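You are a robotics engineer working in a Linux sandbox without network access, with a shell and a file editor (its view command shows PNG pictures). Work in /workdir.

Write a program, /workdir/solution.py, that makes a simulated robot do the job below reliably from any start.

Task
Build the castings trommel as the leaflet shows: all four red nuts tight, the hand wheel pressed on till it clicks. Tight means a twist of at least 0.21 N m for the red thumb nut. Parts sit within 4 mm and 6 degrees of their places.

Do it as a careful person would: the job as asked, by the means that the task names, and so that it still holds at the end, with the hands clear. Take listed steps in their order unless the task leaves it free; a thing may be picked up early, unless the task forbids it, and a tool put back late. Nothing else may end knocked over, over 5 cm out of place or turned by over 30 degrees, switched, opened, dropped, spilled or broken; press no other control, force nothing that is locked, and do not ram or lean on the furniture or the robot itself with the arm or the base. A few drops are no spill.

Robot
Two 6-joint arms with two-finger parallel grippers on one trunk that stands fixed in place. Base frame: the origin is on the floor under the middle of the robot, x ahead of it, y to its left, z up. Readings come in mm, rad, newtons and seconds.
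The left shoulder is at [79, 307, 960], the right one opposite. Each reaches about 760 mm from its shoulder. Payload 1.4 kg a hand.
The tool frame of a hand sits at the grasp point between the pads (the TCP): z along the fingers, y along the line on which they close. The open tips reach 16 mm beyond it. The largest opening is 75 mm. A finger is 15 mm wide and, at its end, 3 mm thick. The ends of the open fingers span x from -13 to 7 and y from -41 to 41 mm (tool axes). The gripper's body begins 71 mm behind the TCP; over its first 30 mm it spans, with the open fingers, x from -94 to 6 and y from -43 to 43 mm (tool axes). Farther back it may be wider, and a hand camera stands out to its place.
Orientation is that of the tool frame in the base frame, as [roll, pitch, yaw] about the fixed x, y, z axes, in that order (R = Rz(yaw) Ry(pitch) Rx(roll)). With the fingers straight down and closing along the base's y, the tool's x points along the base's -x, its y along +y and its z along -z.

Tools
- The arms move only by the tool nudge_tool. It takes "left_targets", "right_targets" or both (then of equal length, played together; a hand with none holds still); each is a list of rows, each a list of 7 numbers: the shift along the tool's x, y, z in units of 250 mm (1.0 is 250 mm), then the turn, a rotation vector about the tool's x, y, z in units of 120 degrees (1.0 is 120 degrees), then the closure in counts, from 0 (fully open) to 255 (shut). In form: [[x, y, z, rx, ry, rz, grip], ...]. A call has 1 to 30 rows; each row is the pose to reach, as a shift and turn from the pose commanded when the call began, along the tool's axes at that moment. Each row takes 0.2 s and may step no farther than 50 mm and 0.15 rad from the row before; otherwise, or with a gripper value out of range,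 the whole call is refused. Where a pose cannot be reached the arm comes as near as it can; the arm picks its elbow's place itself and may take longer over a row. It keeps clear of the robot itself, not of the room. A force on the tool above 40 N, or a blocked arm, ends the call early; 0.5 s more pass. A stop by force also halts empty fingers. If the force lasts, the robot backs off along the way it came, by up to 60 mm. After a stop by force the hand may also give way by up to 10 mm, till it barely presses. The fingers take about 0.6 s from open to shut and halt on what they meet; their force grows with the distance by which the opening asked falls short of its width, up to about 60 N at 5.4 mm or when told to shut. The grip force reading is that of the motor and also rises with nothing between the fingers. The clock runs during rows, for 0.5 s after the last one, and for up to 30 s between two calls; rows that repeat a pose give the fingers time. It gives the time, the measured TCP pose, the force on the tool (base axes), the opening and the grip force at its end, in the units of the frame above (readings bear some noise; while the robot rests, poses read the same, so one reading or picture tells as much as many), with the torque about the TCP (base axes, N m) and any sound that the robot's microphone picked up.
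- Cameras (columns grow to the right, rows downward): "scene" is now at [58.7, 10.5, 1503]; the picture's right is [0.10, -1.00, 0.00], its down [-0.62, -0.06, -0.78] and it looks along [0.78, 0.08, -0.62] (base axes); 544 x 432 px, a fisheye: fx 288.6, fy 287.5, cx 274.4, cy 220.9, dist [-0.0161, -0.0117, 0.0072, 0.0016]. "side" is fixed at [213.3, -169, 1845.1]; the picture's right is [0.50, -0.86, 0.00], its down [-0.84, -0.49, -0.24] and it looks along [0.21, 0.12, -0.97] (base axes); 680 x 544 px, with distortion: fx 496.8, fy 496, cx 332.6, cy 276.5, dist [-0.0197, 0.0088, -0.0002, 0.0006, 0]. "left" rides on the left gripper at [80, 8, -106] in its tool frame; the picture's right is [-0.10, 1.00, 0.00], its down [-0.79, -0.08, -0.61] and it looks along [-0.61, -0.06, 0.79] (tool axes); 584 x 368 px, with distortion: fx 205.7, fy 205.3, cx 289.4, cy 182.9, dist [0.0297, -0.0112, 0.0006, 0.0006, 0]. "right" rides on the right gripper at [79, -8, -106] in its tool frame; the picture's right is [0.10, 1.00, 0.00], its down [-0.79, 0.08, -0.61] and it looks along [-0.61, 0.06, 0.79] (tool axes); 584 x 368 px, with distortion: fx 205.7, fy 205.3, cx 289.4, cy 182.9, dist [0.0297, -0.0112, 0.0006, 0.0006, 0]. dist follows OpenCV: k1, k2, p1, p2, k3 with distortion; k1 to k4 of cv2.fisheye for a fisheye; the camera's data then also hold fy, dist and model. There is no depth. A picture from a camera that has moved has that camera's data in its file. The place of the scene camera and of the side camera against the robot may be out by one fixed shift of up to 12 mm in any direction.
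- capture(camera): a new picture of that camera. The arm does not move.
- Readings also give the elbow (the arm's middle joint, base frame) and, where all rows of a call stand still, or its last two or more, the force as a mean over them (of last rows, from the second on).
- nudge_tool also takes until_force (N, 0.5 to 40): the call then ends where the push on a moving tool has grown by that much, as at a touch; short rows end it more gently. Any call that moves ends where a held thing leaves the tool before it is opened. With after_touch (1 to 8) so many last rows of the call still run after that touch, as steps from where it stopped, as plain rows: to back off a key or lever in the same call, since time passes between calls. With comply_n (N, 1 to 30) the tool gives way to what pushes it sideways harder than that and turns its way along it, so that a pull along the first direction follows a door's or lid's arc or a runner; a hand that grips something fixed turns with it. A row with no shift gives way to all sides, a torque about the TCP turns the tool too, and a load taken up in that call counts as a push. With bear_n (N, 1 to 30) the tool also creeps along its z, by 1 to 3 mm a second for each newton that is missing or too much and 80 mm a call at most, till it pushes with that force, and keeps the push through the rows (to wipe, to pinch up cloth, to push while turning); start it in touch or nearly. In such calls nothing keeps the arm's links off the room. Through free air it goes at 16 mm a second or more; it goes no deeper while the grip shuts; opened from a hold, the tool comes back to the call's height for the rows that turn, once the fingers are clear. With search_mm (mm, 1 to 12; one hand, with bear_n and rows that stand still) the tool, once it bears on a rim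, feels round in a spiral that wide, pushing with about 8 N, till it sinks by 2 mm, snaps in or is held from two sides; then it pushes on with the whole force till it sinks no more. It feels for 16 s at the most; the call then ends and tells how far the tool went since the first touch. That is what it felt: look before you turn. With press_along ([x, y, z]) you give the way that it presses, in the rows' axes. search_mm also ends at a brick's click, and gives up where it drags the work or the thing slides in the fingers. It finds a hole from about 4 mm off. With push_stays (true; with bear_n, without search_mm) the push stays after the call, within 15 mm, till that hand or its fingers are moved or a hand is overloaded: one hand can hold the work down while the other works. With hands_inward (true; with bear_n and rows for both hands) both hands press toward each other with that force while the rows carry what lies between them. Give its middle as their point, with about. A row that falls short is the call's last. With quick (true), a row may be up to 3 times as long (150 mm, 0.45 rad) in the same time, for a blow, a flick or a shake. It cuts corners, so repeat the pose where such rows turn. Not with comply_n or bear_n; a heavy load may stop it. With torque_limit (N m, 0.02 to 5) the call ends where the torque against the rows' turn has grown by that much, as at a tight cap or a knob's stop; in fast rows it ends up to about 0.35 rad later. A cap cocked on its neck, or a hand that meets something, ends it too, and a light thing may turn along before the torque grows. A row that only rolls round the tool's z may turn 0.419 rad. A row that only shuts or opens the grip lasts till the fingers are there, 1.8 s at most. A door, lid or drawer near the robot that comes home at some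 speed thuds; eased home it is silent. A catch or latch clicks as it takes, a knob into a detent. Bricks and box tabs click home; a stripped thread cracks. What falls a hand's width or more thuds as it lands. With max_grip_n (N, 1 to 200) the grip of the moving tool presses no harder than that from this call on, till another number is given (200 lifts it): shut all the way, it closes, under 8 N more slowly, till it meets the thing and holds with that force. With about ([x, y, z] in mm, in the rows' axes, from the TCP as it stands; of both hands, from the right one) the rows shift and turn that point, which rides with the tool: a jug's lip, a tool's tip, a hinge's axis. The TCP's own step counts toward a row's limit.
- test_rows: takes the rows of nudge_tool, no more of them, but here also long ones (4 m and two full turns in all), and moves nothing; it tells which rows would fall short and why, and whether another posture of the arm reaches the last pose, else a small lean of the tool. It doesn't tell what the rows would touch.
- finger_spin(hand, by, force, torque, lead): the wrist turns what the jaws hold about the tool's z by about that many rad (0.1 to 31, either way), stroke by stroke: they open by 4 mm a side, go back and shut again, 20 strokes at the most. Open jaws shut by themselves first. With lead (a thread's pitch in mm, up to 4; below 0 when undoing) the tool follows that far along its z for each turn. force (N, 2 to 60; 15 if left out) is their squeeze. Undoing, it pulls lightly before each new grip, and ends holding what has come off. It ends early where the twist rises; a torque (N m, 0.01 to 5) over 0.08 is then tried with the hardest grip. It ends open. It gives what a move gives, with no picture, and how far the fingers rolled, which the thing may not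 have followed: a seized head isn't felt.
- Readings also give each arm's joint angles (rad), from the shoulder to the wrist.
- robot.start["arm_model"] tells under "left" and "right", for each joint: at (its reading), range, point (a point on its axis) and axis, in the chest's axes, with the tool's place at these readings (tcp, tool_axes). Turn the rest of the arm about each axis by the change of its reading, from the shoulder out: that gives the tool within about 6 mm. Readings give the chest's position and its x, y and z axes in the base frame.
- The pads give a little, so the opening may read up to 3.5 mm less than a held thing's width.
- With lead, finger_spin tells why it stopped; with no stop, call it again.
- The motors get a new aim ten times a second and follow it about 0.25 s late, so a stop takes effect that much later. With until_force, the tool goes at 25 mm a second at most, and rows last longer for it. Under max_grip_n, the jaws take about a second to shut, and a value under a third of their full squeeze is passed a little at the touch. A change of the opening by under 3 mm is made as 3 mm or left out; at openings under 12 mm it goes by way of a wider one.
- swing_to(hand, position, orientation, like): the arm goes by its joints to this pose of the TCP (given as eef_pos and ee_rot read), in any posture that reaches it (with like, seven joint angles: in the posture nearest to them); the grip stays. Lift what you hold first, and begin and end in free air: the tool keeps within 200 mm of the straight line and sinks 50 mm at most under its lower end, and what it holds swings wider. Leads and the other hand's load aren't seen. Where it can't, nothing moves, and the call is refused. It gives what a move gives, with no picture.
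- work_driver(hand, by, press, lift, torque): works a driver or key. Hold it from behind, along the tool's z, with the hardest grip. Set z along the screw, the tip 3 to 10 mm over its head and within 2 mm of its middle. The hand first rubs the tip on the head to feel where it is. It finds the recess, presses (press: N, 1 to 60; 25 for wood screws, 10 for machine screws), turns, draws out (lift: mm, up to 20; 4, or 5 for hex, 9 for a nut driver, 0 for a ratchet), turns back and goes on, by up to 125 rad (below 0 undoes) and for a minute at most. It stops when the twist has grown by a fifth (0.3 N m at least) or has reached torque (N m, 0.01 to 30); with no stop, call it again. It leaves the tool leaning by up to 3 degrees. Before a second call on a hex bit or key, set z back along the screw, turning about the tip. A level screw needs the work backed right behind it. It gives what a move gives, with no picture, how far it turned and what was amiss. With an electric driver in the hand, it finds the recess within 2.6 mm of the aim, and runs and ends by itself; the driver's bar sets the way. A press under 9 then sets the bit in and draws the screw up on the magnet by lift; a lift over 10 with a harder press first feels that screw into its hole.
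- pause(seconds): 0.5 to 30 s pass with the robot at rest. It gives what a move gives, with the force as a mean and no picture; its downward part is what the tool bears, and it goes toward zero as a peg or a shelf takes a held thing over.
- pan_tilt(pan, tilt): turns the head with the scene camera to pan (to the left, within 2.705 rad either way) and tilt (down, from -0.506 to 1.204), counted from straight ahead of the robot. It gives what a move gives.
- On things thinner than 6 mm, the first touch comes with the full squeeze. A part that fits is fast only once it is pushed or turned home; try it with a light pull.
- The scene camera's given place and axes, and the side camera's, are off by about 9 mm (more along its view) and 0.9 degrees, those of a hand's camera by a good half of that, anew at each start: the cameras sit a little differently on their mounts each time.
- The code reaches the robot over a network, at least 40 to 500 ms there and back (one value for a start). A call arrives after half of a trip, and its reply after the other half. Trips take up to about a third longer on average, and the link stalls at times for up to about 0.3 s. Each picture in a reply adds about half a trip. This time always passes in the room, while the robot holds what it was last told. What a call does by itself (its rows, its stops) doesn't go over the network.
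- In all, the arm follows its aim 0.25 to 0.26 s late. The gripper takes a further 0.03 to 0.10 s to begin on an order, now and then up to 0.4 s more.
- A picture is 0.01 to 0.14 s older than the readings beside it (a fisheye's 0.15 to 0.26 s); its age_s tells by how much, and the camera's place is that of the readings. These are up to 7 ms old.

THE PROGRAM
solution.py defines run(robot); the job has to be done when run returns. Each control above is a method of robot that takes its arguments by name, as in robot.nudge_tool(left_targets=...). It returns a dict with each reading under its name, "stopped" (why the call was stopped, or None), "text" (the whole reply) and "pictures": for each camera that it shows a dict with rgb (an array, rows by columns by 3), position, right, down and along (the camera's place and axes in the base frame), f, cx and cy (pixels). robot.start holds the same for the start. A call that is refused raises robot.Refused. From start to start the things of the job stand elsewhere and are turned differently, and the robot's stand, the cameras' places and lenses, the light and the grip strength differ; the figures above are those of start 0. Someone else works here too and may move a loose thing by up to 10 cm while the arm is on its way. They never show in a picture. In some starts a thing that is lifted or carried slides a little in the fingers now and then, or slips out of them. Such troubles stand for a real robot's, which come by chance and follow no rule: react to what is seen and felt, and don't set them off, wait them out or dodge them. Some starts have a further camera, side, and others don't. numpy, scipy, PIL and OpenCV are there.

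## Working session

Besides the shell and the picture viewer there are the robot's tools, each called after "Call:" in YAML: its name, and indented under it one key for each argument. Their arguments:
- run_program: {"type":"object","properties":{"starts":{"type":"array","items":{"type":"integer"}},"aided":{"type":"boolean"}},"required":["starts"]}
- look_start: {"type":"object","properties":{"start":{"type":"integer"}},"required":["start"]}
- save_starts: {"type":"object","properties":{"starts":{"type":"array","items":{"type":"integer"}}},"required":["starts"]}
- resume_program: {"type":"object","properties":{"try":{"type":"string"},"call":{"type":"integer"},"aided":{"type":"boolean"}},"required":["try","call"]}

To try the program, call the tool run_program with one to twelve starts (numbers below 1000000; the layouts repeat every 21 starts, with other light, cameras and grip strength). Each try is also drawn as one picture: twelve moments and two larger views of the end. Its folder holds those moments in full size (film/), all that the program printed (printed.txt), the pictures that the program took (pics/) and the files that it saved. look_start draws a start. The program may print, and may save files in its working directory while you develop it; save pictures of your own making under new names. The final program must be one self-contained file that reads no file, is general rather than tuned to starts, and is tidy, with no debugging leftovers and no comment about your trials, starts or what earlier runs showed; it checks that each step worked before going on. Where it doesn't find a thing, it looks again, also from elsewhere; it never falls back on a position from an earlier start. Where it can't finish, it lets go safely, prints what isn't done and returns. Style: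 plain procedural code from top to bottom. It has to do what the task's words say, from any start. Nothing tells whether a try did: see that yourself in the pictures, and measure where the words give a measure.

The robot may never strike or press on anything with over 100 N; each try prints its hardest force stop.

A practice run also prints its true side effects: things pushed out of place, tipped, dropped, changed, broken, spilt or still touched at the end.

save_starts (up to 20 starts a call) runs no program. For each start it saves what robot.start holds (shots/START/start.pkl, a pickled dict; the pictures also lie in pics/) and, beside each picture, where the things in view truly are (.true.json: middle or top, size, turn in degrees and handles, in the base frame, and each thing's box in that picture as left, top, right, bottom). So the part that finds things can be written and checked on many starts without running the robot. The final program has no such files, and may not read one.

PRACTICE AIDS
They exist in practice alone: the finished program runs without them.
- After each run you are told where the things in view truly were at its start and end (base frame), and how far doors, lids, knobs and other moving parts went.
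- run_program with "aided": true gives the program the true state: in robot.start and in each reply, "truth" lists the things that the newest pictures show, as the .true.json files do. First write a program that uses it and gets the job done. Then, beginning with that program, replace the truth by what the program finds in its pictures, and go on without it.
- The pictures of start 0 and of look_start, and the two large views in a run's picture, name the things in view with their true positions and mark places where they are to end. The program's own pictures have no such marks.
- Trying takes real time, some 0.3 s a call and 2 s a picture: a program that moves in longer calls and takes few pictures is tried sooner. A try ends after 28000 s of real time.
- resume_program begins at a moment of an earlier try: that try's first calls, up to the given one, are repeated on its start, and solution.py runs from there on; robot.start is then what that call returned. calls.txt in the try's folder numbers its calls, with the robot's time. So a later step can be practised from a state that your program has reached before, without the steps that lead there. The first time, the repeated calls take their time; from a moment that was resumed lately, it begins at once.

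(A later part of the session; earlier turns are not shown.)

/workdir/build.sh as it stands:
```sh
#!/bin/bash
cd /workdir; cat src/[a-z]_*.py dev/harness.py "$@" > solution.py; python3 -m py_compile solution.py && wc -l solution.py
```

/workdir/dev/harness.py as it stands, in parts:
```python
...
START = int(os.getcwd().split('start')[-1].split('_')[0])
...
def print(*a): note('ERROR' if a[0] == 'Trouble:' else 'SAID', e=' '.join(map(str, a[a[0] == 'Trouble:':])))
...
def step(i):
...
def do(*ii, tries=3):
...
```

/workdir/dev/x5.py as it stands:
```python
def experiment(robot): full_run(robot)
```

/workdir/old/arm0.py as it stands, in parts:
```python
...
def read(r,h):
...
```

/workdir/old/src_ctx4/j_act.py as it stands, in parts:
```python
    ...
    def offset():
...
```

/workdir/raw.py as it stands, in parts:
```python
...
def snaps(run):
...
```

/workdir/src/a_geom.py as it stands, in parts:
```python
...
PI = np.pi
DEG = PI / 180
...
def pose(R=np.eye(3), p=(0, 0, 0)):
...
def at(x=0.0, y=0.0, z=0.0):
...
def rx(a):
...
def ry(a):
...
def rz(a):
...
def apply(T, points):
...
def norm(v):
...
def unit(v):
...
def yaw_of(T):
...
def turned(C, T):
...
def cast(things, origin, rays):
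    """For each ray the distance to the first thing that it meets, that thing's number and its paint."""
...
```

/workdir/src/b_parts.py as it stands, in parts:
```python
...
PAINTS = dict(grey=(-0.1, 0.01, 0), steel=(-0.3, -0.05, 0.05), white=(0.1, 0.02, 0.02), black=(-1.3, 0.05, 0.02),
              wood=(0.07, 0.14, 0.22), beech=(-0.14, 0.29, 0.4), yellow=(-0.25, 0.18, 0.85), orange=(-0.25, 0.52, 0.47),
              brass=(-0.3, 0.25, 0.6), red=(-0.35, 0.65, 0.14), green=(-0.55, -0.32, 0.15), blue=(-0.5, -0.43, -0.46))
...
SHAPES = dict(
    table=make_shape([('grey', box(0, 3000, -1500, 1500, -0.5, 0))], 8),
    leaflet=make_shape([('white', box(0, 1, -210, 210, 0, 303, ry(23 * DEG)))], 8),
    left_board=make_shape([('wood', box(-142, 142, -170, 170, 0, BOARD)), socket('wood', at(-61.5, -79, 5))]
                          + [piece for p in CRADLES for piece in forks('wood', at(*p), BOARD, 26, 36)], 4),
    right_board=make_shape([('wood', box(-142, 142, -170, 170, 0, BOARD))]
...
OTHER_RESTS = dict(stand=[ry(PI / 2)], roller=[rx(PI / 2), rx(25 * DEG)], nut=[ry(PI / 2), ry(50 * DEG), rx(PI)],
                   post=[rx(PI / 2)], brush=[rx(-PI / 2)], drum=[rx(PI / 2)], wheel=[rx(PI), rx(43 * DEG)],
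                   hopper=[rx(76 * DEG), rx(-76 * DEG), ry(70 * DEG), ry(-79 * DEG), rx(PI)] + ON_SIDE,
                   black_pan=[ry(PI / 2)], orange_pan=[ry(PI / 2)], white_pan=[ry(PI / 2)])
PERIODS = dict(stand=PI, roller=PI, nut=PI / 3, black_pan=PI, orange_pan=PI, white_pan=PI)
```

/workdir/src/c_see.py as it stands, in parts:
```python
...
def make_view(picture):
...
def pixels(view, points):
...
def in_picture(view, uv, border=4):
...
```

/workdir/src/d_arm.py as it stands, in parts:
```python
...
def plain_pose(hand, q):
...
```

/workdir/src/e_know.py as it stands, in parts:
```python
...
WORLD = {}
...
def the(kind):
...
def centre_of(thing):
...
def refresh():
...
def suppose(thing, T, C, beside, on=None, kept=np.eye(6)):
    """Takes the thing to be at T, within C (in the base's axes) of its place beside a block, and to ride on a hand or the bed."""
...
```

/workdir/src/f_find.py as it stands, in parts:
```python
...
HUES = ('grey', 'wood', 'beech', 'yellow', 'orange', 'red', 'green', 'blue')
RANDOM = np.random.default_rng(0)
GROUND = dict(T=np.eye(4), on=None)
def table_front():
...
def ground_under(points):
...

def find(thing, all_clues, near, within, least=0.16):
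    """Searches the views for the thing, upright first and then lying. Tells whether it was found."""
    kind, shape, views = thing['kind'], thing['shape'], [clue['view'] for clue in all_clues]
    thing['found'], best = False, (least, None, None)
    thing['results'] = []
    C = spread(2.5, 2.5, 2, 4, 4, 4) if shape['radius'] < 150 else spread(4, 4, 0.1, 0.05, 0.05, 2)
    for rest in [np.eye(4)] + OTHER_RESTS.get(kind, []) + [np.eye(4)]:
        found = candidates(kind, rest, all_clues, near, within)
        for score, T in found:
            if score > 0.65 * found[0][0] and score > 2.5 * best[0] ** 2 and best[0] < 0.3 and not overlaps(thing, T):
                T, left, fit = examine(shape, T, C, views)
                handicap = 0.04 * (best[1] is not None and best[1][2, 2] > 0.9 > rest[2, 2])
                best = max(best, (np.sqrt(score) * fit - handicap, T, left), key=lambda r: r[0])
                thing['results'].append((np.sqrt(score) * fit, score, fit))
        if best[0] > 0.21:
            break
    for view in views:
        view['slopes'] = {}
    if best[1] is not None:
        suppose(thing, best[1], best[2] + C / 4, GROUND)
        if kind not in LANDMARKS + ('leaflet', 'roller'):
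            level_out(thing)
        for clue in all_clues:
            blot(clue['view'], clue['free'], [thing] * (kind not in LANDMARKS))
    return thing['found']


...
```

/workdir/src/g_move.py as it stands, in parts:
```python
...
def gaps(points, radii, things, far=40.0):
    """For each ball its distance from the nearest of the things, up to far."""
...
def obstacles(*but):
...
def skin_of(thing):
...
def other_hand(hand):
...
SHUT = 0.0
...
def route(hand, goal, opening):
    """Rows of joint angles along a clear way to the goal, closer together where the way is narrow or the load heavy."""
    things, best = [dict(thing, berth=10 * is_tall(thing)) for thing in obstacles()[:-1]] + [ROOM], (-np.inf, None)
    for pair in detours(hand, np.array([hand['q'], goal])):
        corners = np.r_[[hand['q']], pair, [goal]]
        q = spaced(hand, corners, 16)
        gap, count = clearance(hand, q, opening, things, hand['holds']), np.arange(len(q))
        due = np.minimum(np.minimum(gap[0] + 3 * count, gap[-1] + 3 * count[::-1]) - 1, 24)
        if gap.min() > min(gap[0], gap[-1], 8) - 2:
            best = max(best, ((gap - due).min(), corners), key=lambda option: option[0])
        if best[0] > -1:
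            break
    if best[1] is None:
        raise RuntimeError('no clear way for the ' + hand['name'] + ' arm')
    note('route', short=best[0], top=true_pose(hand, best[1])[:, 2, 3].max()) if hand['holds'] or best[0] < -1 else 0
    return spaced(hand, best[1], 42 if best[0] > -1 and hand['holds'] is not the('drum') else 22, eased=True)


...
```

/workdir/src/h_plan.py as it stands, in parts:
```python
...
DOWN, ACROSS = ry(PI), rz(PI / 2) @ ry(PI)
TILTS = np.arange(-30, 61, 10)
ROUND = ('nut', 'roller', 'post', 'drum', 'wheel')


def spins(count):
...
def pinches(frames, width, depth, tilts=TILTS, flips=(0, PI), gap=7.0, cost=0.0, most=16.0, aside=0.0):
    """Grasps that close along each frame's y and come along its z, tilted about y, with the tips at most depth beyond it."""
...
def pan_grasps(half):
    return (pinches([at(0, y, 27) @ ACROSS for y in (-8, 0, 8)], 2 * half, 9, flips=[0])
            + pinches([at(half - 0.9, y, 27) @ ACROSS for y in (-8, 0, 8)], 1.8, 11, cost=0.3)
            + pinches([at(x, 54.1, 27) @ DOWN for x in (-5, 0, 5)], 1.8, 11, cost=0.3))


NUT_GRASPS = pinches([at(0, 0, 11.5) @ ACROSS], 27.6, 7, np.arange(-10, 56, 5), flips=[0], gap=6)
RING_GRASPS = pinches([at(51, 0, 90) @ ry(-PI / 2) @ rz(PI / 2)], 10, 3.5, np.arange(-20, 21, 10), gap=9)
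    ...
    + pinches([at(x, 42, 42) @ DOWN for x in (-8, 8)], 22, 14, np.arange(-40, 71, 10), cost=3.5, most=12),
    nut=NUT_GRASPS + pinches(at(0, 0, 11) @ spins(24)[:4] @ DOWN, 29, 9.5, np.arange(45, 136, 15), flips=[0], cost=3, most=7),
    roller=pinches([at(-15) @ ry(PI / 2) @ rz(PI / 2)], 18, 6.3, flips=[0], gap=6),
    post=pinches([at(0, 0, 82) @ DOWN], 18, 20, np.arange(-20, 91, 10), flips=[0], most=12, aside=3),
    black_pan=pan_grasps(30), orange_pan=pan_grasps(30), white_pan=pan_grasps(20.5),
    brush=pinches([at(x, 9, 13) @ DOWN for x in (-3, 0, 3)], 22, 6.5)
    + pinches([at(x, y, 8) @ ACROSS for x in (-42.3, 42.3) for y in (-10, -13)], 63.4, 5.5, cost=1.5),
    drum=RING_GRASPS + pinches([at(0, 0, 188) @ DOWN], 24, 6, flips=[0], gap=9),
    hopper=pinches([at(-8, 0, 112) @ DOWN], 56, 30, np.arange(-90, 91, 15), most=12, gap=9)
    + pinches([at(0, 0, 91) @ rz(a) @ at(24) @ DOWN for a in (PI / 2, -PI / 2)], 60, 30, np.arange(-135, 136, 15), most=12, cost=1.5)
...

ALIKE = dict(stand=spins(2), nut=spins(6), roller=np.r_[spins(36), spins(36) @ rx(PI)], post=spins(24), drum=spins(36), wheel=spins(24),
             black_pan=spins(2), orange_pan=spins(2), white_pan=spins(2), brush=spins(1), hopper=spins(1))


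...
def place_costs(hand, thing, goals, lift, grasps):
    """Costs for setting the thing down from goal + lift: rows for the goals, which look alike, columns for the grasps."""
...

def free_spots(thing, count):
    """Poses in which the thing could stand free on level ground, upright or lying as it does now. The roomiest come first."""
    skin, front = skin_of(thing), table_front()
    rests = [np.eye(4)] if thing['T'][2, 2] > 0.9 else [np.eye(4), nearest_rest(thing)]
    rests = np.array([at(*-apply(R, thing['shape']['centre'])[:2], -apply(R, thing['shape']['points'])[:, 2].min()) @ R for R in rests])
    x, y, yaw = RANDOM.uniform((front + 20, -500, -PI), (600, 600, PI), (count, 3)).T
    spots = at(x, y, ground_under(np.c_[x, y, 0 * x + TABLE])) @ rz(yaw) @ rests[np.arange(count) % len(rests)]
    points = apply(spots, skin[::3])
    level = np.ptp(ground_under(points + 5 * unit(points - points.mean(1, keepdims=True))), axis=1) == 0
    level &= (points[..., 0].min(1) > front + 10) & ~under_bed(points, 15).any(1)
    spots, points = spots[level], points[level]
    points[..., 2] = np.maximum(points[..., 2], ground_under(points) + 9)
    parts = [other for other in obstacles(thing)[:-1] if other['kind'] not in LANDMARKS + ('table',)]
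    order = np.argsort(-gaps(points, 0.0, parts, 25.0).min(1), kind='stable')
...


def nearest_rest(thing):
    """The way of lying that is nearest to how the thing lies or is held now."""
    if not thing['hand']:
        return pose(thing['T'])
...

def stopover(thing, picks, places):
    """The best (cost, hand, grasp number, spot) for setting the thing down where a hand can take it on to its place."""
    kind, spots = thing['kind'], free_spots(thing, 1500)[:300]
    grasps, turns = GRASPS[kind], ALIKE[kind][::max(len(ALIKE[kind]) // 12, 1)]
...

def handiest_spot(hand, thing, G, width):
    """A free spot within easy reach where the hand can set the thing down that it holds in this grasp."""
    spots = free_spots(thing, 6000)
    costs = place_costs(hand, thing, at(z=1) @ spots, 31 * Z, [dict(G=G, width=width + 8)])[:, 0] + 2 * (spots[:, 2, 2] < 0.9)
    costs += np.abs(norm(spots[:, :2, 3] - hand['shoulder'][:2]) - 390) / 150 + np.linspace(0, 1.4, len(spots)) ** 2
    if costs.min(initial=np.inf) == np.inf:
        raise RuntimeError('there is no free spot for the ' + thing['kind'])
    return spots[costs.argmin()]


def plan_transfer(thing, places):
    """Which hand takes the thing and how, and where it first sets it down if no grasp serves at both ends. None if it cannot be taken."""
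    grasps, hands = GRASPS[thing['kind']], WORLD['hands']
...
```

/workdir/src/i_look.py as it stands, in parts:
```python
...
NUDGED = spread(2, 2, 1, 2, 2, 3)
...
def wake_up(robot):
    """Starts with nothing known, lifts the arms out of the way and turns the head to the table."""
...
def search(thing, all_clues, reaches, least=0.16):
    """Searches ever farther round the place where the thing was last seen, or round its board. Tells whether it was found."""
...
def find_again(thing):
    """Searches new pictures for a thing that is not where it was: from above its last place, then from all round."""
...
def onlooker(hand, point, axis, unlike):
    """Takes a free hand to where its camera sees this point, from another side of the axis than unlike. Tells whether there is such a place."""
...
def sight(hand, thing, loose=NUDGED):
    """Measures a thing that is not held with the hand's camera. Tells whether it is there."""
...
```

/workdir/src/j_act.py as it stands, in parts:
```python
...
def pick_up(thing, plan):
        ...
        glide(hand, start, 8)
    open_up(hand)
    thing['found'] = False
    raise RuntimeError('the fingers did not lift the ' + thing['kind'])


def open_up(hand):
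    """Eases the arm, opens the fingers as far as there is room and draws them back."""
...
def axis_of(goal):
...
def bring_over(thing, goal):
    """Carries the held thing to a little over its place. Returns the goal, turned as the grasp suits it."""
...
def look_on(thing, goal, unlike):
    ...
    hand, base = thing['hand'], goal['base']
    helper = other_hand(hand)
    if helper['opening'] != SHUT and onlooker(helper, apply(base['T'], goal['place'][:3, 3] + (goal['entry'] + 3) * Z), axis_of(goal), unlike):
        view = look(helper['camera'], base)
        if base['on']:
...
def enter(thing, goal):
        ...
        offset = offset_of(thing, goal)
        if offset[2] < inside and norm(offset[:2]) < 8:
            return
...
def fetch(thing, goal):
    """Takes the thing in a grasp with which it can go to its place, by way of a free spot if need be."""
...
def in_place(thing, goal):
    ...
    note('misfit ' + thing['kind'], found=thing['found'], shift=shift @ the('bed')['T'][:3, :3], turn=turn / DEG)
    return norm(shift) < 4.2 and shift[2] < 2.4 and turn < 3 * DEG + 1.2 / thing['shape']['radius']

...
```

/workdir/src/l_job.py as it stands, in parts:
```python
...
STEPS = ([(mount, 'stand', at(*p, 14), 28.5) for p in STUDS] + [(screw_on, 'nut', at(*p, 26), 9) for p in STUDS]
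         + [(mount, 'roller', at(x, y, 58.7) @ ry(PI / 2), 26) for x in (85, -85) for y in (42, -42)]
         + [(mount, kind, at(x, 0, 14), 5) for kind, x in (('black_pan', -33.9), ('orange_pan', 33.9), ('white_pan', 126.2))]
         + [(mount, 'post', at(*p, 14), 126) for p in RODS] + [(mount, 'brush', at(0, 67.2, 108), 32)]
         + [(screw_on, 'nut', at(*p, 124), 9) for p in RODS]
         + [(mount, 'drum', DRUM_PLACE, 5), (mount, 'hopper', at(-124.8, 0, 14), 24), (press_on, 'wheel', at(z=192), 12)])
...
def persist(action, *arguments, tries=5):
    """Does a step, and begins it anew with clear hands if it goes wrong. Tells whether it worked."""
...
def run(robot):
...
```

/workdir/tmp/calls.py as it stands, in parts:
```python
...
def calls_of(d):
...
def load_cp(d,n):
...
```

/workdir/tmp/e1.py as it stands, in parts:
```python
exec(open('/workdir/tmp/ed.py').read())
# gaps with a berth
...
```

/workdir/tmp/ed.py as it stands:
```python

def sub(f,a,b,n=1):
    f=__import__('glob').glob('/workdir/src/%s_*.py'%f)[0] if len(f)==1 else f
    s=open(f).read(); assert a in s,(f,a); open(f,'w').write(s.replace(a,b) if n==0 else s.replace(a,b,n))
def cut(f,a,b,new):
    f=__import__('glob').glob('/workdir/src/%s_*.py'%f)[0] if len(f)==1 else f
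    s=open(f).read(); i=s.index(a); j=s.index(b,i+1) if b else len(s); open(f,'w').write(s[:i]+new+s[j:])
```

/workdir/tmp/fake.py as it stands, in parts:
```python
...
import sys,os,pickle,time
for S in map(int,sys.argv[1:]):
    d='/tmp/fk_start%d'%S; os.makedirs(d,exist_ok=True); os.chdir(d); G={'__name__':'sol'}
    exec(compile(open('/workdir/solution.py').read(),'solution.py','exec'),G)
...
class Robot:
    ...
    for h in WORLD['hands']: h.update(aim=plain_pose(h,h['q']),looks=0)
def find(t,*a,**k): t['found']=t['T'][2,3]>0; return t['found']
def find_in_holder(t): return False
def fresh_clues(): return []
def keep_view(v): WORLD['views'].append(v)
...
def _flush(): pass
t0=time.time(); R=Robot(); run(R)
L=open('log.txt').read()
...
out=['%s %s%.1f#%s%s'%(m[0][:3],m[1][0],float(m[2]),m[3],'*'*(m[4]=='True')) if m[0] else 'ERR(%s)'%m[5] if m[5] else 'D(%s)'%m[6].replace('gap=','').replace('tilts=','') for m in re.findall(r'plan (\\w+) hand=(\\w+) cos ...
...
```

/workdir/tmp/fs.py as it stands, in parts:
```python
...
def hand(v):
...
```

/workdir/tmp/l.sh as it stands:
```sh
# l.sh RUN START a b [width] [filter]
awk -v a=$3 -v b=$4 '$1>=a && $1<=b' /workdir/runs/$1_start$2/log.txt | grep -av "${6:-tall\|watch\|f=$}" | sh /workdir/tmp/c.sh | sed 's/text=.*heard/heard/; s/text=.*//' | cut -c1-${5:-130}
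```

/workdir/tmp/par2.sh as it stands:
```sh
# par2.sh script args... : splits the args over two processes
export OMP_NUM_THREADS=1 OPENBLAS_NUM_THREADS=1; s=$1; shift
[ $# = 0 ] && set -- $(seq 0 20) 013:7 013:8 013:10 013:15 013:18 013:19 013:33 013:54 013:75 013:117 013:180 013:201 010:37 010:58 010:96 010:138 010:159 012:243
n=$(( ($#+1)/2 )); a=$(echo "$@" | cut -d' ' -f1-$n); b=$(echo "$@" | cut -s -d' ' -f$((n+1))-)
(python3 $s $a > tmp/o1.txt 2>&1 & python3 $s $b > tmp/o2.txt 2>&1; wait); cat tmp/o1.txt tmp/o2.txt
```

```bash
cd /workdir && python3 - <<'EOF'
import re,glob
for d in sorted(glob.glob('runs/014*'))+sorted(glob.glob('runs/013*')):
    on=False;s=''
    for l in open(d+'/log.txt'):
        m=re.search(r'plan (\w+)_pan hand=(\w)\w+ cost=\S+ k=(\d+)',l)
        if m: on=True; s=d[-4:]+' '+m[1][:2]+' k'+m[3]
        if on:
            m=re.search(r'(peck|rub|down|shaken) off=\[(.*)\]',l)
            if m: s+=' %s(%s)'%(m[1][0],' '.join('%.0f'%(float(x)) if i<2 else '%.1f'%(float(x)+5*(m[1] in('peck','rub'))) for i,x in enumerate(m[2].split())))
            m=re.search(r'misfit.*shift=\[(.*)\] turn=(.*)',l)
            if m: s+=' M(%s|%.1f)'%(' '.join(m[1].split()),float(m[2]))
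            if '==' in l: on=False; print(s)
EOF
```

```text
1053 bl k107 p(-3 1 4.1) r(-4 2 3.7) p(-0 1 4.3) r(-1 -2 1.0) d(1 -1 0.8) M(0.5 2.5 -0.8|1.5)
1053 or k145 p(-1 -0 -0.2) d(2 1 0.2) M(0.8 0.9 0.8|0.7)
1053 wh k35 p(0 0 0.7) d(1 1 0.6) M(0.3 -0.5 -0.4|1.7)
1054 bl k95 p(0 -0 0.0) d(1 2 0.0) M(1. 0.9 0.3|1.0)
1054 or k94 p(-0 1 2.6) r(0 -1 -1.3) d(0 1 -0.2) M(0.5 0.4 -1.3|1.6)
1054 wh k115 p(1 1 3.7) r(1 -1 0.6) d(-0 -0 1.2) M(1.2 0.7 0.8|0.7)
1056 bl k94
1057 bl k35 p(-2 -1 4.2) r(-0 1 0.9) d(-1 1 0.5) M(0.4 -1.5 2.1|2.3)
1057 or k94 p(1 0 4.5) r(1 -1 0.2) d(-1 -0 0.1) M(1.5 1.1 1.1|2.0)
1057 wh k35 p(0 -1 3.0) r(2 -2 2.5) d(1 -2 2.3) s(-0 -1 2.6) s(2 2 0.2) M(1.5 -1.4 1.5|2.3)
1060 bl k94 p(0 0 0.0) d(-1 1 0.7) M(0.5 -0.4 1.8|1.6)
1060 or k94 p(-0 -0 -0.8) d(-1 -0 -0.4) M(-1.4 1.2 -1.3|0.7)
1060 wh k127 p(-2 2 5.1) r(1 -0 5.3) p(-0 -1 0.5) d(1 1 1.0) M(1.5 1.6 1.3|0.8)
1061 bl k94 p(1 -1 3.5) r(0 1 -0.8) d(-0 -0 1.1) M(0.7 1.3 -0.4|1.0)
1061 or k94 p(1 -1 0.1) d(-1 3 0.4) M(-0.9 1.8 0.5|0.3)
1061 wh k34 p(1 0 2.0) d(2 2 1.6) s(2 2 0.9) M(0.9 1.9 0.2|1.3)
1063 bl k136 p(3 -0 0.5) d(0 1 0.4) M(0.2 0.2 0.8|0.7)
1063 or k94 p(-1 1 2.6) r(-2 6 1.5) d(-4 3 2.1) s(-1 4 0.9) M(0.9 3.6 0.7|2.4)
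1063 wh k34 p(1 1 1.4) d(-0 1 1.6) s(0 2 0.8) M(0.3 1.4 0.2|1.7)
1069 bl k136 p(2 -1 -0.6) d(2 2 -0.2) M(2.1 1.3 0.4|0.7)
1069 or k95 p(1 -0 -0.3) d(-0 -1 0.0) M(2.4 -0.1 0.3|2.0)
1069 wh k34 p(1 0 0.1) d(-0 0 0.3) M(-0.7 0.5 -0.5|2.8)
1070 bl k35 p(-0 0 3.4) r(-0 2 0.1) d(-2 -1 0.2) M(0.3 -1.5 1.5|1.9)
1070 or k94 p(1 -2 -0.6) d(2 -0 -0.7) M(2.8 -0.1 0.7|1.9)
1070 wh k116 p(0 -0 3.4) r(2 2 3.9) p(1 -0 4.4) r(2 -1 3.9) p(0 -1 -0.1) d(-2 2 0.1) M(0.5 1.7 1.|2.0)
rt10 bl k15 p(1 0 0.4) d(1 0 0.0) M(1.6 -0.4 -1.1|2.0)
rt18 bl k96 p(-1 2 3.5) r(-0 4 3.4) p(2 -0 -0.4) d(1 3 0.5) M(0.9 0.2 0.9|2.4)
art7 bl k26 p(1 -1 0.0) d(3 1 0.8) M(1.2 -0.8 -1.|1.6)
art8 bl k27 p(2 -1 0.5) d(1 -1 0.4) M(0.6 -0.1 -0.|0.4)
```

```bash
cd /workdir && export OMP_NUM_THREADS=1; sh tmp/l.sh 014 1069 584 600; cat tmp/calls.py | head -30; sed -n '/^def make_view/,/^def pixels/p' src/c_see.py; grep -n "^def " src/c_see.py src/a_geom.py | cut -d: -f3- | tr '\n' ' '; sed -n '/^def cast/,/^def /p' src/a_geom.py; cat load.py
```

```text
 584 1509 .pic c=scene f=bed:0.52(3.5) left_:0.49(6.0) right:0.66(1.1)
 586 1509 .pic c=scene f=bed:0.52(1.2)
 588 1514 .pic c=left f=left_:0.41(2.2) bed:0.55(1.1)
 590 1518 .pic c=left f=left_:0.58(1.9) bed:0.56(2.0)
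 592 1524 .pic c=scene f=bed:0.52(1.3)
 594 1528 .pic c=left f=left_:0.62(0.7)
 596 1531 plan drum hand=left cost=0.50 k=3 spot=False
 596 1531 .pic c=left f=left_:0.58(1.0) bed:0.68(1.1)
 598 1536 .pic c=left f=left_:0.58(2.6) bed:0.55(1.2) drum:0.56(0.4)
 600 1542 at grasp miss=[0.7 -0 -0.7]
exec(open('/workdir/load.py').read())
import re,glob,os
def calls_of(d):
    if os.path.exists(d+'/calls.pkl'): return pickle.load(open(d+'/calls.pkl','rb'))
    f=open(d+'/snaps.pkl','rb'); C={}
    while 1:
        try: p=pickle.load(f)
        except EOFError: break
        p.pop('png',None); C[p['n']]=p
    pickle.dump(C,open(d+'/calls.pkl','wb')); return C
def hands_of(d): return pickle.load(open(sorted(glob.glob(d+'/cp_*'))[0],'rb'))['hands']
def true_aims(C,H):
    """integrates the rows: C[n]['cmd'][i] = list of commanded poses"""
    def meas(r,n): return pose(Rotation.from_euler('xyz',r[n+'_ee_rot']).as_matrix(),r[n+'_eef_pos'])
    cur=[None,None]
    for n in sorted(C):
        p=C[n]
        if 'call' not in p: continue
        p['cmd']=[None,None]
        for i,nm in enumerate(('left','right')):
            if nm+'_targets' in p['k']:
                P=np.array([pose(rotv(np.array(r[3:6])*120*DEG),np.array(r[:3])*250) for r in p['k'][nm+'_targets']])
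                if cur[i] is None: cur[i]=p['aim'][i]@inv(P[-1])
                p['cmd'][i]=cur[i]@P; cur[i]=p['cmd'][i][-1]
                if p['r']['stopped'] or 'out of reach' in p['r']['text']: cur[i]=plain_pose(H[i],p['q'][i]); p['reset']=True
def load_cp(d,n):
    k=max(int(f.split('cp_')[1][:-4]) for f in glob.glob(d+'/cp_*') if int(f.split('cp_')[1][:-4])<=n)
    WORLD.clear(); WORLD.update(pickle.load(open(d+'/cp_%d.pkl'%k,'rb')),views=[])
    for t in WORLD['things']: t['shape']=SHAPES[t['kind']]
    refresh(); return k
def make_view(picture):
    rgb = picture['rgb'].astype(np.float32)
    U, _, Vt = np.linalg.svd(np.array([picture['right'], picture['down'], picture['along']]).T)
    return dict(rgb=cv2.GaussianBlur(rgb, (0, 0), 0.55), T=pose(U @ Vt, picture['position']), slopes={},
                focal=np.array([picture['f'], picture.get('fy', picture['f'])]), middle=np.array([picture['cx'], picture['cy']]),
                dist=np.array(picture.get('dist', np.zeros(5)), float), fisheye=picture.get('model') == 'fisheye')


def pixels(view, points):
def make_view(picture): def pixels(view, points): def in_picture(view, uv, border=4): def sample(image, uv): def tones(rgb): def outline(view, thing, scene, most=400): def edge_worth(seen, step): def shifts(view, points, centre): def coarse_worth(view, uv, normal, step, blur): def guesses(view, edge, centre, C, count): def edge_offsets(view, edge, reach): def settle(view, group, scene, centre, C, d, most): def joined(edges): def match(view, group, scene, centre, C, count=3, most=400): def rotv(v): def logr(R): def pose(R=np.eye(3), p=(0, 0, 0)): def at(x=0.0, y=0.0, z=0.0): def turn(i, j, a): def rx(a): def ry(a): def rz(a): def apply(T, points): def norm(v): def unit(v): def angle(a, b): def wrap(a, period=2 *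 PI): def yaw_of(T): def twist(d, centre): def twist_of(M, centre): def recentre(old, new): def between(A, B, s): def spread(*sigmas): def turned(C, T): def loft(low, high): def prism(outline, z0, z1, T=np.eye(4), top=None): def box(x0, x1, y0, y1, z0, z1, T=np.eye(4)): def circle(r, n): def rod(r, z0, z1, T=np.eye(4)): def inside(shape, points): def make_shape(pieces, step=2.5): def cast(things, origin, rays): def cast(things, origin, rays):
    """For each ray the distance to the first thing that it meets, that thing's number and its paint."""
    depth, owner, paint = np.full(len(rays), 1e5), np.full(len(rays), -1), np.zeros((len(rays), 3))
    for k, thing in enumerate(things):
        shape, T = thing['shape'], thing['T']
        to = apply(T, shape['centre']) - origin
        near = np.flatnonzero(to @ to - np.maximum(rays @ to, 0) ** 2 < shape['radius'] ** 2)
        if not len(near):
            continue
        normals = shape['planes'][:, :3]
        slope = (rays[near] @ T[:3, :3] @ normals.T + 1e-12).astype(np.float32)
        t = (shape['planes'][:, 3] - normals @ apply(inv(T), origin)).astype(np.float32) / slope
        enter = np.maximum.reduceat(np.where(slope < 0, t, -1e6), shape['first'], 1)
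        leave = np.minimum.reduceat(np.where(slope > 0, t, 1e6), shape['first'], 1)
        hit = enter[:, 0::2]
        hit = np.where((enter[:, 1::2] < hit + 0.01) & (hit < leave[:, 1::2]), leave[:, 1::2] + 0.01, hit)
        hit = np.where((hit < leave[:, 0::2]) & (hit > 0), hit, 1e6)
        first = hit.min(1) < depth[near]
        near = near[first]
        depth[near], owner[near], paint[near] = hit.min(1)[first], k, shape['paint'][hit.argmin(1)[first]]
    return depth, owner, paint

import sys,os,glob; sys.path.insert(0,'/workdir')
from common import *
for _f in sorted(glob.glob('/workdir/src/[a-z]_*.py')): exec(compile(open(_f).read(),_f,'exec'))
exec(open('/workdir/dev.py').read())
cv2.setNumThreads(1)
NAMES={'trommel bed plate':'bed','roller stand':'stand','white brush post':'post','yellow roller':'roller','black catch pan':'black_pan','orange catch pan':'orange_pan','white catch pan':'white_pan','mesh brush':'brush','mesh drum':'drum','feed hopper':'hopper','red thumb nut':'nut'}
def reset():
    WORLD.clear(); WORLD.update(P=np.zeros((0,0)),blocks=[],things=[],hands=[],views=[],sweep=[],clicks=0)
def true_T(t):
    k=NAMES[t['name']]; return at(*t['centre'])@rz(t['yaw']*DEG)@(ry(PI/2) if k=='roller' else np.eye(4))@at(*-SHAPES[k]['centre'][:2],-(70 if k=='bed' else SHAPES[k]['centre'][2]))
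_mv=make_view
def make_view(p,name=None):
    v=_mv(p); v['given']=v['T']; v['name']=name; return v
def note(*a,**k): pass
```

```bash
cd /workdir && export OMP_NUM_THREADS=1 OPENBLAS_NUM_THREADS=1; cat > tmp/e2.py <<'EOF'
exec(open('/workdir/tmp/ed.py').read())
sub('f', '''def find(thing, all_clues''', '''def hub_first(T, views):
    """A lying drum looks nearly the same either way round. Returns the pose with its blue hub at the end where that shows."""
    poses, hub, votes = [T, T @ at(z=180) @ rx(PI)], RANDOM.uniform((-7, -7, 182), (7, 7, 191), (60, 3)), [0, 0]
    for view in views:
        for k in (0, 1):
            points, eye = apply(poses[k], hub), view['T'][:3, 3]
            uv, instead = pixels(view, points), cast([dict(the('drum'), T=poses[1 - k])], eye, unit(points - eye))[2]
            u, v = uv[in_picture(view, uv) & (norm(instead - PAINTS['blue']) > 0.01)].round().astype(int).T
            votes[k] += (view['hue'][v, u] == HUES.index('blue')).sum()
    note('hub', votes=np.array(votes))
    return poses[np.argmax(votes)]


def find(thing, all_clues''')
sub('f', """        suppose(thing, best[1], best[2] + C / 4, GROUND)
""", """        suppose(thing, hub_first(best[1], views) if kind == 'drum' and best[1][2, 2] < 0.5 else best[1], best[2] + C / 4, GROUND)
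""")
sub('g', """            best = max(best, ((gap - due).min(), corners), key=lambda option: option[0])
""", """            heights = plain_pose(hand, corners)[:, 2, 3]
            best = max(best, ((gap - due).min() - (heights.max() - max(*heights[::3], 1050)).clip(0) / 30, corners), key=lambda option: option[0])
""")
sub('j', "if offset[2] < inside and norm(offset[:2]) < 8:", "if offset[2] < inside and norm(offset[:2]) < (4 if thing['kind'] in PANS else 8):")
sub('j', "return norm(shift) < 4.2 and", "return norm(shift) < (3.3 if thing['kind'] in PANS else 4.2) and")
sub('h', """ROUND = ('nut', 'roller', 'post', 'drum', 'wheel')
""", """ROUND, PANS = ('nut', 'roller', 'post', 'drum', 'wheel'), ('black_pan', 'orange_pan', 'white_pan')
""")
EOF
python3 tmp/e2.py; cat > tmp/fv.py <<'EOF'
exec(open('/workdir/tmp/calls.py').read())
np.set_printoptions(precision=1,suppress=True,linewidth=200)
def restore(run,n):
    """WORLD as after picture n, with the views since the last scene picture"""
    d='/workdir/runs/'+run; load_cp(d,n); f=open(d+'/snaps.pkl','rb'); P=[]
    while 1:
        try: p=pickle.load(f)
        except EOFError: break
        if p['n']>n: break
        if 'png' in p: P=[p] if p['name']=='scene' else P+[p]
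    WORLD['head']=[b for b in WORLD['blocks'] if b.get('name')=='scene'][0]
    for p in P:
        for h,(T,w,q,e) in zip(WORLD['hands'],p['hands']): h.update(q=q,width=w,errors=e,holds=None)
        refresh()
        cam=WORLD['head'] if p['name']=='scene' else WORLD['hands'][p['name']=='right']['camera']; cam['T']=p['cam']
        keep_view(dict(make_view(dict(p['pic'],rgb=cv2.imdecode(p['png'],1))),camera=cam,T=p['cam']))
    return P
EOF
cat > tmp/t1.py <<'EOF'
exec(open('/workdir/tmp/fv.py').read())
def note(*a,**k): print(a,k)
P=restore('014_start1069',590); d=the('drum'); d['found']=False
T=[T for k,T,h in calls_of('/workdir/runs/014_start1069')[596]['things'] if k=='drum'][0]; print(T)
print(hub_first(T,WORLD['views']))
P=restore('014_start1069',596); print(hub_first(T,WORLD['views']))
EOF
python3 tmp/t1.py
```

```text
[[  1.   -0.   -0.1 232.3]
 [ -0.1   0.   -1.  449.2]
 [  0.    1.    0.  805.4]
 [  0.    0.    0.    1. ]]
('hub',) {'votes': array([ 32, 119])}
[[  1.    0.    0.1 222.9]
 [ -0.1  -0.    1.  269.5]
 [  0.   -1.   -0.  806.5]
 [  0.    0.    0.    1. ]]
('hub',) {'votes': array([15, 72])}
[[  1.    0.    0.1 222.9]
 [ -0.1  -0.    1.  269.5]
 [  0.   -1.   -0.  806.5]
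 [  0.    0.    0.    1. ]]
```

```bash
cd /workdir && export OMP_NUM_THREADS=1 OPENBLAS_NUM_THREADS=1; cat > tmp/e3.py <<'EOF'
exec(open('/workdir/tmp/ed.py').read())
sub('h', """            + pinches([at(x, 54.1, 27) @ DOWN for x in (-5, 0, 5)], 1.8, 11, cost=0.3))
""", """            + pinches([at(x, 54.1, 27) @ DOWN for x in (-5, 0, 5)], 1.8, 11, cost=0.3)
            + pinches([at(x * half, 54.1, 27) @ DOWN for x in (-0.4, 0, 0.4)], 1.8, 7, (-50, -40, 35), cost=3)
            + pinches([at(half, 0, 16) @ ry(-PI / 2) @ rz(PI / 2)], 32, 12, (0, 20, 40), cost=3))
""")
sub('h', """18, 6.3, flips=[0], gap=6),""", """18, 6.3, flips=[0], gap=6)
    + pinches([DOWN], 36, 16, np.arange(-30, 76, 15), flips=[0], cost=4, most=8),""")
sub('h', """post=spins(24), drum=spins(36), wheel=spins(24),
             black_pan""", """drum=spins(36), wheel=spins(24),
             post=np.r_[spins(24), spins(24) @ at(z=94) @ rx(PI)],
             black_pan""")
sub('b', "wheel=[rx(PI), rx(43 * DEG)]", "wheel=[rx(43 * DEG), rx(PI)]")
sub('h', """    \"\"\"Poses in which the thing could stand free on level ground, upright or lying as it does now. The roomiest come first.\"\"\"
    skin, front = skin_of(thing), table_front()
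    rests = [np.eye(4)] if thing['T'][2, 2] > 0.9 else [np.eye(4), nearest_rest(thing)]
""", """    \"\"\"Poses in which the thing could rest free on level ground: upright, or lying if it is not upright now. The roomiest come first.\"\"\"
    skin, front, kind = skin_of(thing), table_front(), thing['kind']
    rests = [np.eye(4)] * (kind != 'roller') + [nearest_rest(thing), OTHER_RESTS[kind][0]] * (kind == 'roller' or bool(thing['T'][2, 2] < 0.9))
""")
sub('j', """    helper = other_hand(hand)
    if helper['opening'] != SHUT and onlooker(helper, apply(base['T'], goal['place'][:3, 3] + (goal['entry'] + 3) * Z), axis_of(goal), unlike):
""", """    helper, height = other_hand(hand), apply(goal['place'], thing['shape']['corners'])[:, 2].min() + goal['entry'] + 3
    if helper['opening'] != SHUT and onlooker(helper, apply(base['T'], np.r_[goal['place'][:2, 3], height]), axis_of(goal), unlike):
""")
EOF
python3 tmp/e3.py; python3 - <<'EOF'
s=open('/workdir/tmp/fake.py').read()
i=s.index("t0=time.time(); R=Robot(); run(R)")
head=s[:i].replace("for S in map(int,sys.argv[1:]):","for S,KINDS in [(int(a.split(':')[0]),a.split(':')[1:]) for a in sys.argv[1:]]:").replace("G={'__name__':'sol'}","G={'__name__':'sol','KINDS':KINDS}").replace('fk_start','fd_start')
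tail='''
import re
R=Robot(); P=__import__('builtins').print; rng=np.random.default_rng(START)
def save(): return pickle.dumps(({k:v for k,v in WORLD.items() if k not in ('robot','views')},R.h))
def load(b):
    w,R.h=pickle.loads(b); WORLD.update(w,robot=R,views=[])
    for t in WORLD['things']: t['shape']=SHAPES[t['kind']]
F='/workdir/tmp/states%d.pkl'%(START%21)
if not os.path.exists(F):
    wake_up(R); persist(take_stock); persist(place_bed); S=[]
    for i in range(19):
        for t in WORLD['things']: t['shape']=None
        S.append(save()); load(S[-1]); do(i)
    pickle.dump(S,open(F,'wb'))
S=pickle.load(open(F,'rb')); out=[]
for i,rests in ((1,[0]),(3,[0,1,2]),(6,[0,1]),(9,[0]),(10,[0]),(12,[0]),(13,[0]),(15,[1]),(16,[0]),(17,[0,2,3]),(18,[0])):
    for r in rests:
        if KINDS and not any(k in STEPS[i][1] for k in KINDS): continue
        load(S[i]); a,t,g=step(i); rest=OTHER_RESTS[t['kind']][r]; c0=centre_of(t); c1=(g['base']['T']@g['place'])[:3,3]; sh=t['shape']; rng=np.random.default_rng([START,i,r])
        for _ in range(2000):
            c=c0+(c1-c0)*rng.uniform(-.5,.7,1).clip(0)+rng.normal(size=3)*(20+sh['radius']/2)
            T=at(c[0],c[1],ground_under(c))@rz(rng.uniform(-PI,PI))@at(*-apply(rest,sh['centre'])[:2],-apply(rest,sh['points'])[:,2].min())@rest
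            sk=apply(T,skin_of(t))
            if gaps(sk+1.0*Z,0.0,obstacles(t)).min()>0.5 and sk[:,0].min()>table_front(): break
        suppose(t,T,NUDGED,GROUND); n0=len(open('log.txt').read()); t0=time.time()
        ok=persist(do_step,lambda t,g:(fetch(t,g),bring_over(t,g)),t,g,tries=2); L=open('log.txt').read()[n0:]
        ch=''.join('%s%.0f%s'%(m[1][0],float(m[2]),'*'*(m[4]=='True'))+('' if m[0]==t['kind'] else '(%s)'%m[0][:3]) if m[0] else 'E(%s)'%m[5][:14] for m in re.findall(r'plan (\\\\w+) hand=(\\\\w+) cost=(\\\\S+) k=(\\\\d+) spot=(\\\\w+)|ERROR e=(.*)',L))
        out.append('%s%d:%s%s'%(t['kind'][:3],r,ch,'' if ok else ' FAIL@%.0f,%.0f'%tuple(c[:2])))
P(START,' '.join(out),flush=True)
\'\'\',G)
'''
open('/workdir/tmp/fd.py','w').write(head+tail)
EOF
./build.sh dev/x5.py; time sh tmp/par2.sh tmp/fd.py 1 2 3 4 5 7 9 12
```

```text
2302 solution.py
1 sta0:l11 nut0:rinfr0 nut1:rinf(pos)r5 nut2:E(no hand can ta)E(no hand can ta) FAIL@401,-214 rol0:l0 rol1:l4 ora0:r8*r0 whi0:r5 pos0:E(no hand can ta)E(no hand can ta) FAIL@549,-128 bru0:r3 nut1:r6 dru0:l0 hop0:l8*l0 hop2:l5 hop3:linfl14*l1 whe0:E(no hand can ta)E(no hand can ta) FAIL@610,-178
2 sta0:r14*r1 nut0:E(no hand can ta)E(no hand can ta) FAIL@456,-173 nut1:r0 nut2:E(no hand can ta)E(no hand can ta) FAIL@478,-159 rol0:l0 rol1:l5 ora0:r5 whi0:r5 pos0:E(no hand can ta)E(no hand can ta) FAIL@481,-155 bru0:E(no hand can ta)E(no hand can ta) FAIL@532,-194 nut1:r1 dru0:l5*l1 hop0:l14*l0 hop2:l0 hop3:l5*l0 whe0:r1
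3 sta0:linfl1 nut0:rinfr12*r0 nut1:r7 nut2:E(no hand can ta)E(no hand can ta) FAIL@515,-4 rol0:l0 rol1:l13*l0 ora0:r8*r0 whi0:l14*l1 pos0:E(no hand can ta)E(no hand can ta) FAIL@483,-139 bru0:E(no hand can ta)E(no hand can ta) FAIL@594,-239 nut1:r1 dru0:l6*l0 hop0:l8*l0 hop2:l0 hop3:l5*l0 whe0:r0
4 sta0:l16*l1 nut0:rinfr13*r1 nut1:r1 nut2:E(no hand can ta)E(no hand can ta) FAIL@365,-188 rol0:l0 rol1:l5 ora0:r2 whi0:rinfrinfrinfr7 pos0:E(no hand can ta)E(no hand can ta) FAIL@432,-237 bru0:E(no hand can ta)E(no hand can ta) FAIL@664,-140 nut1:r0 dru0:l1 hop0:l8*l0 hop2:l2 hop3:l5*l0 whe0:r0
5 sta0:linfl4 nut0:l12*l0 nut1:linfl13*l1 nut2:E(no hand can ta)E(no hand can ta) FAIL@375,-71 rol0:l0 rol1:l0 ora0:r12*r2 whi0:r8*r0 pos0:E(no hand can ta)E(no hand can ta) FAIL@540,67 bru0:r4 nut1:r1 dru0:l0 hop0:l8*l0 hop2:l5*l0 hop3:l5*l0 whe0:r0
7 sta0:l12*l1 nut0:E(no hand can ta)E(no hand can ta) FAIL@328,-158 nut1:r1 nut2:E(no hand can ta)E(no hand can ta) FAIL@396,-115 rol0:l0 rol1:linf(hop)l4 ora0:l10*l0 whi0:r6 pos0:E(no hand can ta)E(no hand can ta) FAIL@425,-199 bru0:E(no hand can ta)E(no hand can ta) FAIL@739,-283 nut1:r1 dru0:l0 hop0:l8*l0 hop2:l0 hop3:l5*l0 whe0:r0
9 sta0:l15*l1 nut0:rinfr18*r6 nut1:l1 nut2:E(no hand can ta)E(no hand can ta) FAIL@335,-135 rol0:l0 rol1:l5 ora0:linflinflinfl8 whi0:r8*r0 pos0:E(no hand can ta)E(no hand can ta) FAIL@513,-164 bru0:r2 nut1:r1 dru0:l0 hop0:l8*l0 hop2:l1 hop3:l5*l0 whe0:r0
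12 sta0:l20*l3 nut0:E(no hand can ta)E(no hand can ta) FAIL@452,-72 nut1:r14*r2 nut2:E(no hand can ta)E(no hand can ta) FAIL@398,-139 rol0:l0 rol1:l13*l2 ora0:r7*r0 whi0:r4 pos0:E(no hand can ta)E(no hand can ta) FAIL@405,-100 bru0:E(no hand can ta)E(no hand can ta) FAIL@513,-157 nut1:r1 dru0:l5*E(the drum has s)r1 hop0:l8*l0 hop2:l0 hop3:l8*l0 whe0:r0
real	2m29.396s
user	4m46.538s
sys	0m1.212s
```

```bash
cd /workdir && export OMP_NUM_THREADS=1 OPENBLAS_NUM_THREADS=1; cat > tmp/e4.py <<'EOF'
exec(open('/workdir/tmp/ed.py').read())
sub('h', """most=12, aside=3),
""", """most=12, aside=3)
    + pinches([at(0, 0, z) @ ry(PI / 2) for z in (60, 80)], 18, 6.5, np.arange(-45, 31, 15), cost=2),
""")
sub('h', """flips=[0], cost=3, most=7),
""", """flips=[0], cost=3, most=7)
    + pinches([at(0, 0, 8) @ rz(PI / 2)], 27.6, 6.5, (-45, -35, 0, 35, 45, 55), flips=[0], cost=3)
    + pinches([at(0, 0, 8) @ ry(PI / 2) @ rz(PI / 2)], 16, 5, (-30, 0), cost=4),
""")
sub('h', """63.4, 5.5, cost=1.5),
""", """63.4, 5.5, cost=1.5)
    + pinches([at(0, 4, 8) @ rx(-PI / 2)], 16, 8, np.arange(-20, 61, 20), cost=4),
""")
EOF
python3 tmp/e4.py; ./build.sh dev/x5.py; time sh tmp/par2.sh tmp/fd.py $(for s in 1 2 3 4 5 7 9 12; do echo $s:nut:post:brush; done)
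```

```text
2306 solution.py
1 nut0:r17*r1 nut1:rinf(pos)r5 nut2:rinfrinfrinfrinfrinfE(the nut could )rinfrinfrinfrinfrinfE(the nut could ) FAIL@401,-214 pos0:r9*r0 bru0:r3 nut1:r6
2 nut0:rinfrinfrinfrinfl12*E(the nut could )l0 nut1:r0 nut2:rinf(pos)rinf(pos)rinfrinfrinfE(the nut could )rinfrinfrinfrinfrinfE(the nut could ) FAIL@478,-159 pos0:r9*r0 bru0:r14*r2 nut1:r1
3 nut0:rinfrinfr13*r0 nut1:r7 nut2:linflinflinflinflinfE(the nut could )linflinflinflinflinfE(the nut could ) FAIL@515,-4 pos0:r9*l0 bru0:r16*r2 nut1:r1
4 nut0:linfl18*l5 nut1:r1 nut2:linflinflinflinflinfE(the nut could )linflinflinflinflinfE(the nut could ) FAIL@365,-188 pos0:r3 bru0:r15 nut1:r0
5 nut0:l13*l1 nut1:linflinflinfl18*l6 nut2:linflinflinflinflinfE(the nut could )linflinflinflinflinfE(the nut could ) FAIL@375,-71 pos0:l3 bru0:r4 nut1:r1
7 nut0:rinfrinfrinfrinfr20*E(the nut could )r1 nut1:r1 nut2:linflinflinflinflinfE(the nut could )linflinflinflinflinfE(the nut could ) FAIL@396,-115 pos0:r9*r0 bru0:E(no hand can ta)E(no hand can ta) FAIL@739,-283 nut1:r1
9 nut0:r18*r6 nut1:l1 nut2:rinfrinfrinfrinfrinfE(the nut could )rinfrinfrinfrinfrinfE(the nut could ) FAIL@335,-135 pos0:r3 bru0:r2 nut1:r1
12 nut0:rinfrinflinflinflinfE(the nut could )r18*r6 nut1:r13*r0 nut2:linflinflinflinflinfE(the nut could )linflinflinflinflinfE(the nut could ) FAIL@398,-139 pos0:E(no hand can ta)E(no hand can ta) FAIL@405,-100 bru0:r14*r2 nut1:r1
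real	1m46.494s
user	3m17.790s
sys	0m0.715s
```

```bash
cd /workdir && export OMP_NUM_THREADS=1 OPENBLAS_NUM_THREADS=1; cat > tmp/e5.py <<'EOF'
exec(open('/workdir/tmp/ed.py').read())
sub('h', """    + pinches([at(0, 0, 8) @ rz(PI / 2)], 27.6, 6.5, (-45, -35, 0, 35, 45, 55), flips=[0], cost=3)
""", "")
cut('h', 'def free_spots(', "    rests = np.array([at(*-apply(R", '''def rests_for(thing):
    """The ways to set the thing down: upright and, if it is not upright now, lying much as it does or leaning."""
    kind, T = thing['kind'], thing['T']
    if thing['hand']:
        rests = (np.array(OTHER_RESTS[kind])[:, None] @ ALIKE[kind]).reshape(-1, 4, 4)
        T = rests[(rests[:, 2, :3] @ T[2, :3]).argmax()]
    if kind == 'roller':
        return [pose(T), rx(PI / 2)]
    return [np.eye(4)] if thing['T'][2, 2] > 0.9 else [np.eye(4), pose(T), LEANING.get(kind, np.eye(4))]


def free_spots(thing, rests, count):
    """Poses in which the thing could rest free on level ground in one of these ways. The roomiest come first."""
    skin, front = skin_of(thing), table_front()
''')
cut('h', 'def nearest_rest(', 'def stopover(', '')
sub('h', "free_spots(thing, 1500)[:300]", "free_spots(thing, rests_for(thing), 2000)[:400]")
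cut('h', 'def handiest_spot(', 'def plan_transfer(', '''def handiest_spot(hand, thing, G, width):
    """A free spot within easy reach where the hand can set the thing down that it holds in this grasp, if need be just as it is turned."""
    for rests in (rests_for(thing), [pose(thing['T'])]):
        spots = free_spots(thing, rests, 6000)
        costs = place_costs(hand, thing, at(z=1) @ spots, 31 * Z, [dict(G=G, width=width + 8)])[:, 0] + 3 * (1 - spots[:, 2, 2]) ** 0.5
        costs += np.abs(norm(spots[:, :2, 3] - hand['shoulder'][:2]) - 390) / 150 + np.linspace(0, 1.4, len(spots)) ** 2
        if costs.min(initial=np.inf) < np.inf:
            return spots[costs.argmin()]
    raise RuntimeError('there is no free spot for the ' + thing['kind'])


''')
sub('h', "3 * (1 - spots[:, 2, 2]) ** 0.5", "2 * norm(spots[:, :3, 2] - Z)")
sub('b', "PERIODS = ", """# Let go like this, a thing tips upright by itself.
LEANING = dict(nut=ry(18 * DEG), stand=ry(15 * DEG), brush=rx(-15 * DEG), black_pan=ry(20 * DEG), orange_pan=ry(20 * DEG), white_pan=ry(20 * DEG))
PERIODS = """)
sub('j', """    open_up(hand)
    sight(hand, thing)
""", """    open_up(hand)
    if spot[2, 2] < 0.99 or not sight(hand, thing):
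        find_again(thing)
""")
for f in ('tmp/fake.py','tmp/fd.py'):
    sub(f, "def find(t,*a,**k): t['found']=t['T'][2,3]>0; return t['found']", """def find(t,*a,**k):
    if t['kind'] in LEANING and t['T'][2,2]>.9 and t['T'][2,3]>0: suppose(t,at(*t['T'][:2,3],ground_under(t['T'][:3,3]))@rz(yaw_of(t['T'])),NUDGED,GROUND)
    t['found']=t['T'][2,3]>0; return t['found']""")
EOF
python3 tmp/e5.py; ./build.sh dev/x5.py; time sh tmp/par2.sh tmp/fd.py $(for s in 1 2 3 4 5 7 9 12; do echo $s:nut:stand:pan:roller; done) | sed 's/nut2:.*FAIL@[-0-9,]* rol0/rol0/'
```

```text
2311 solution.py
1 sta0:l11 nut0:rinfr12*r0 nut1:rinf(pos)r5 rol0:l0 rol1:l4 ora0:r8*r0 whi0:r5 nut1:r6
2 sta0:r14*r1 nut0:rinfl13*l0 nut1:r0 rol0:l0 rol1:l5 ora0:r5 whi0:r5 nut1:r1
3 sta0:l15*l1 nut0:rinfr12*r0 nut1:r7 rol0:l0 rol1:l13*l1 ora0:r8*r0 whi0:r14*r0 nut1:r1
4 sta0:l15*l1 nut0:r14*r0 nut1:r1 rol0:l0 rol1:l5 ora0:r2 whi0:r14*r0 nut1:r0
5 sta0:l19*l1 nut0:l12*l0 nut1:linfl0 rol0:l0 rol1:l0 ora0:r10*r0 whi0:r8*r0 nut1:r1
7 sta0:l12*l1 nut0:rinfr12*r0 nut1:r1 rol0:l0 rol1:linf(hop)l4 ora0:r10*r0 whi0:r6 nut1:r1
9 sta0:l15*l1 nut0:rinfr0 nut1:l1 rol0:l0 rol1:l5 ora0:r10*l0 whi0:r8*r0 nut1:r1
12 sta0:l20*r1 nut0:rinflinflinfl14*l0 nut1:r13*l1 rol0:l0 rol1:l13*r2 ora0:r7*r0 whi0:r4 nut1:r1
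real	1m5.819s
user	1m58.079s
sys	0m0.716s
```

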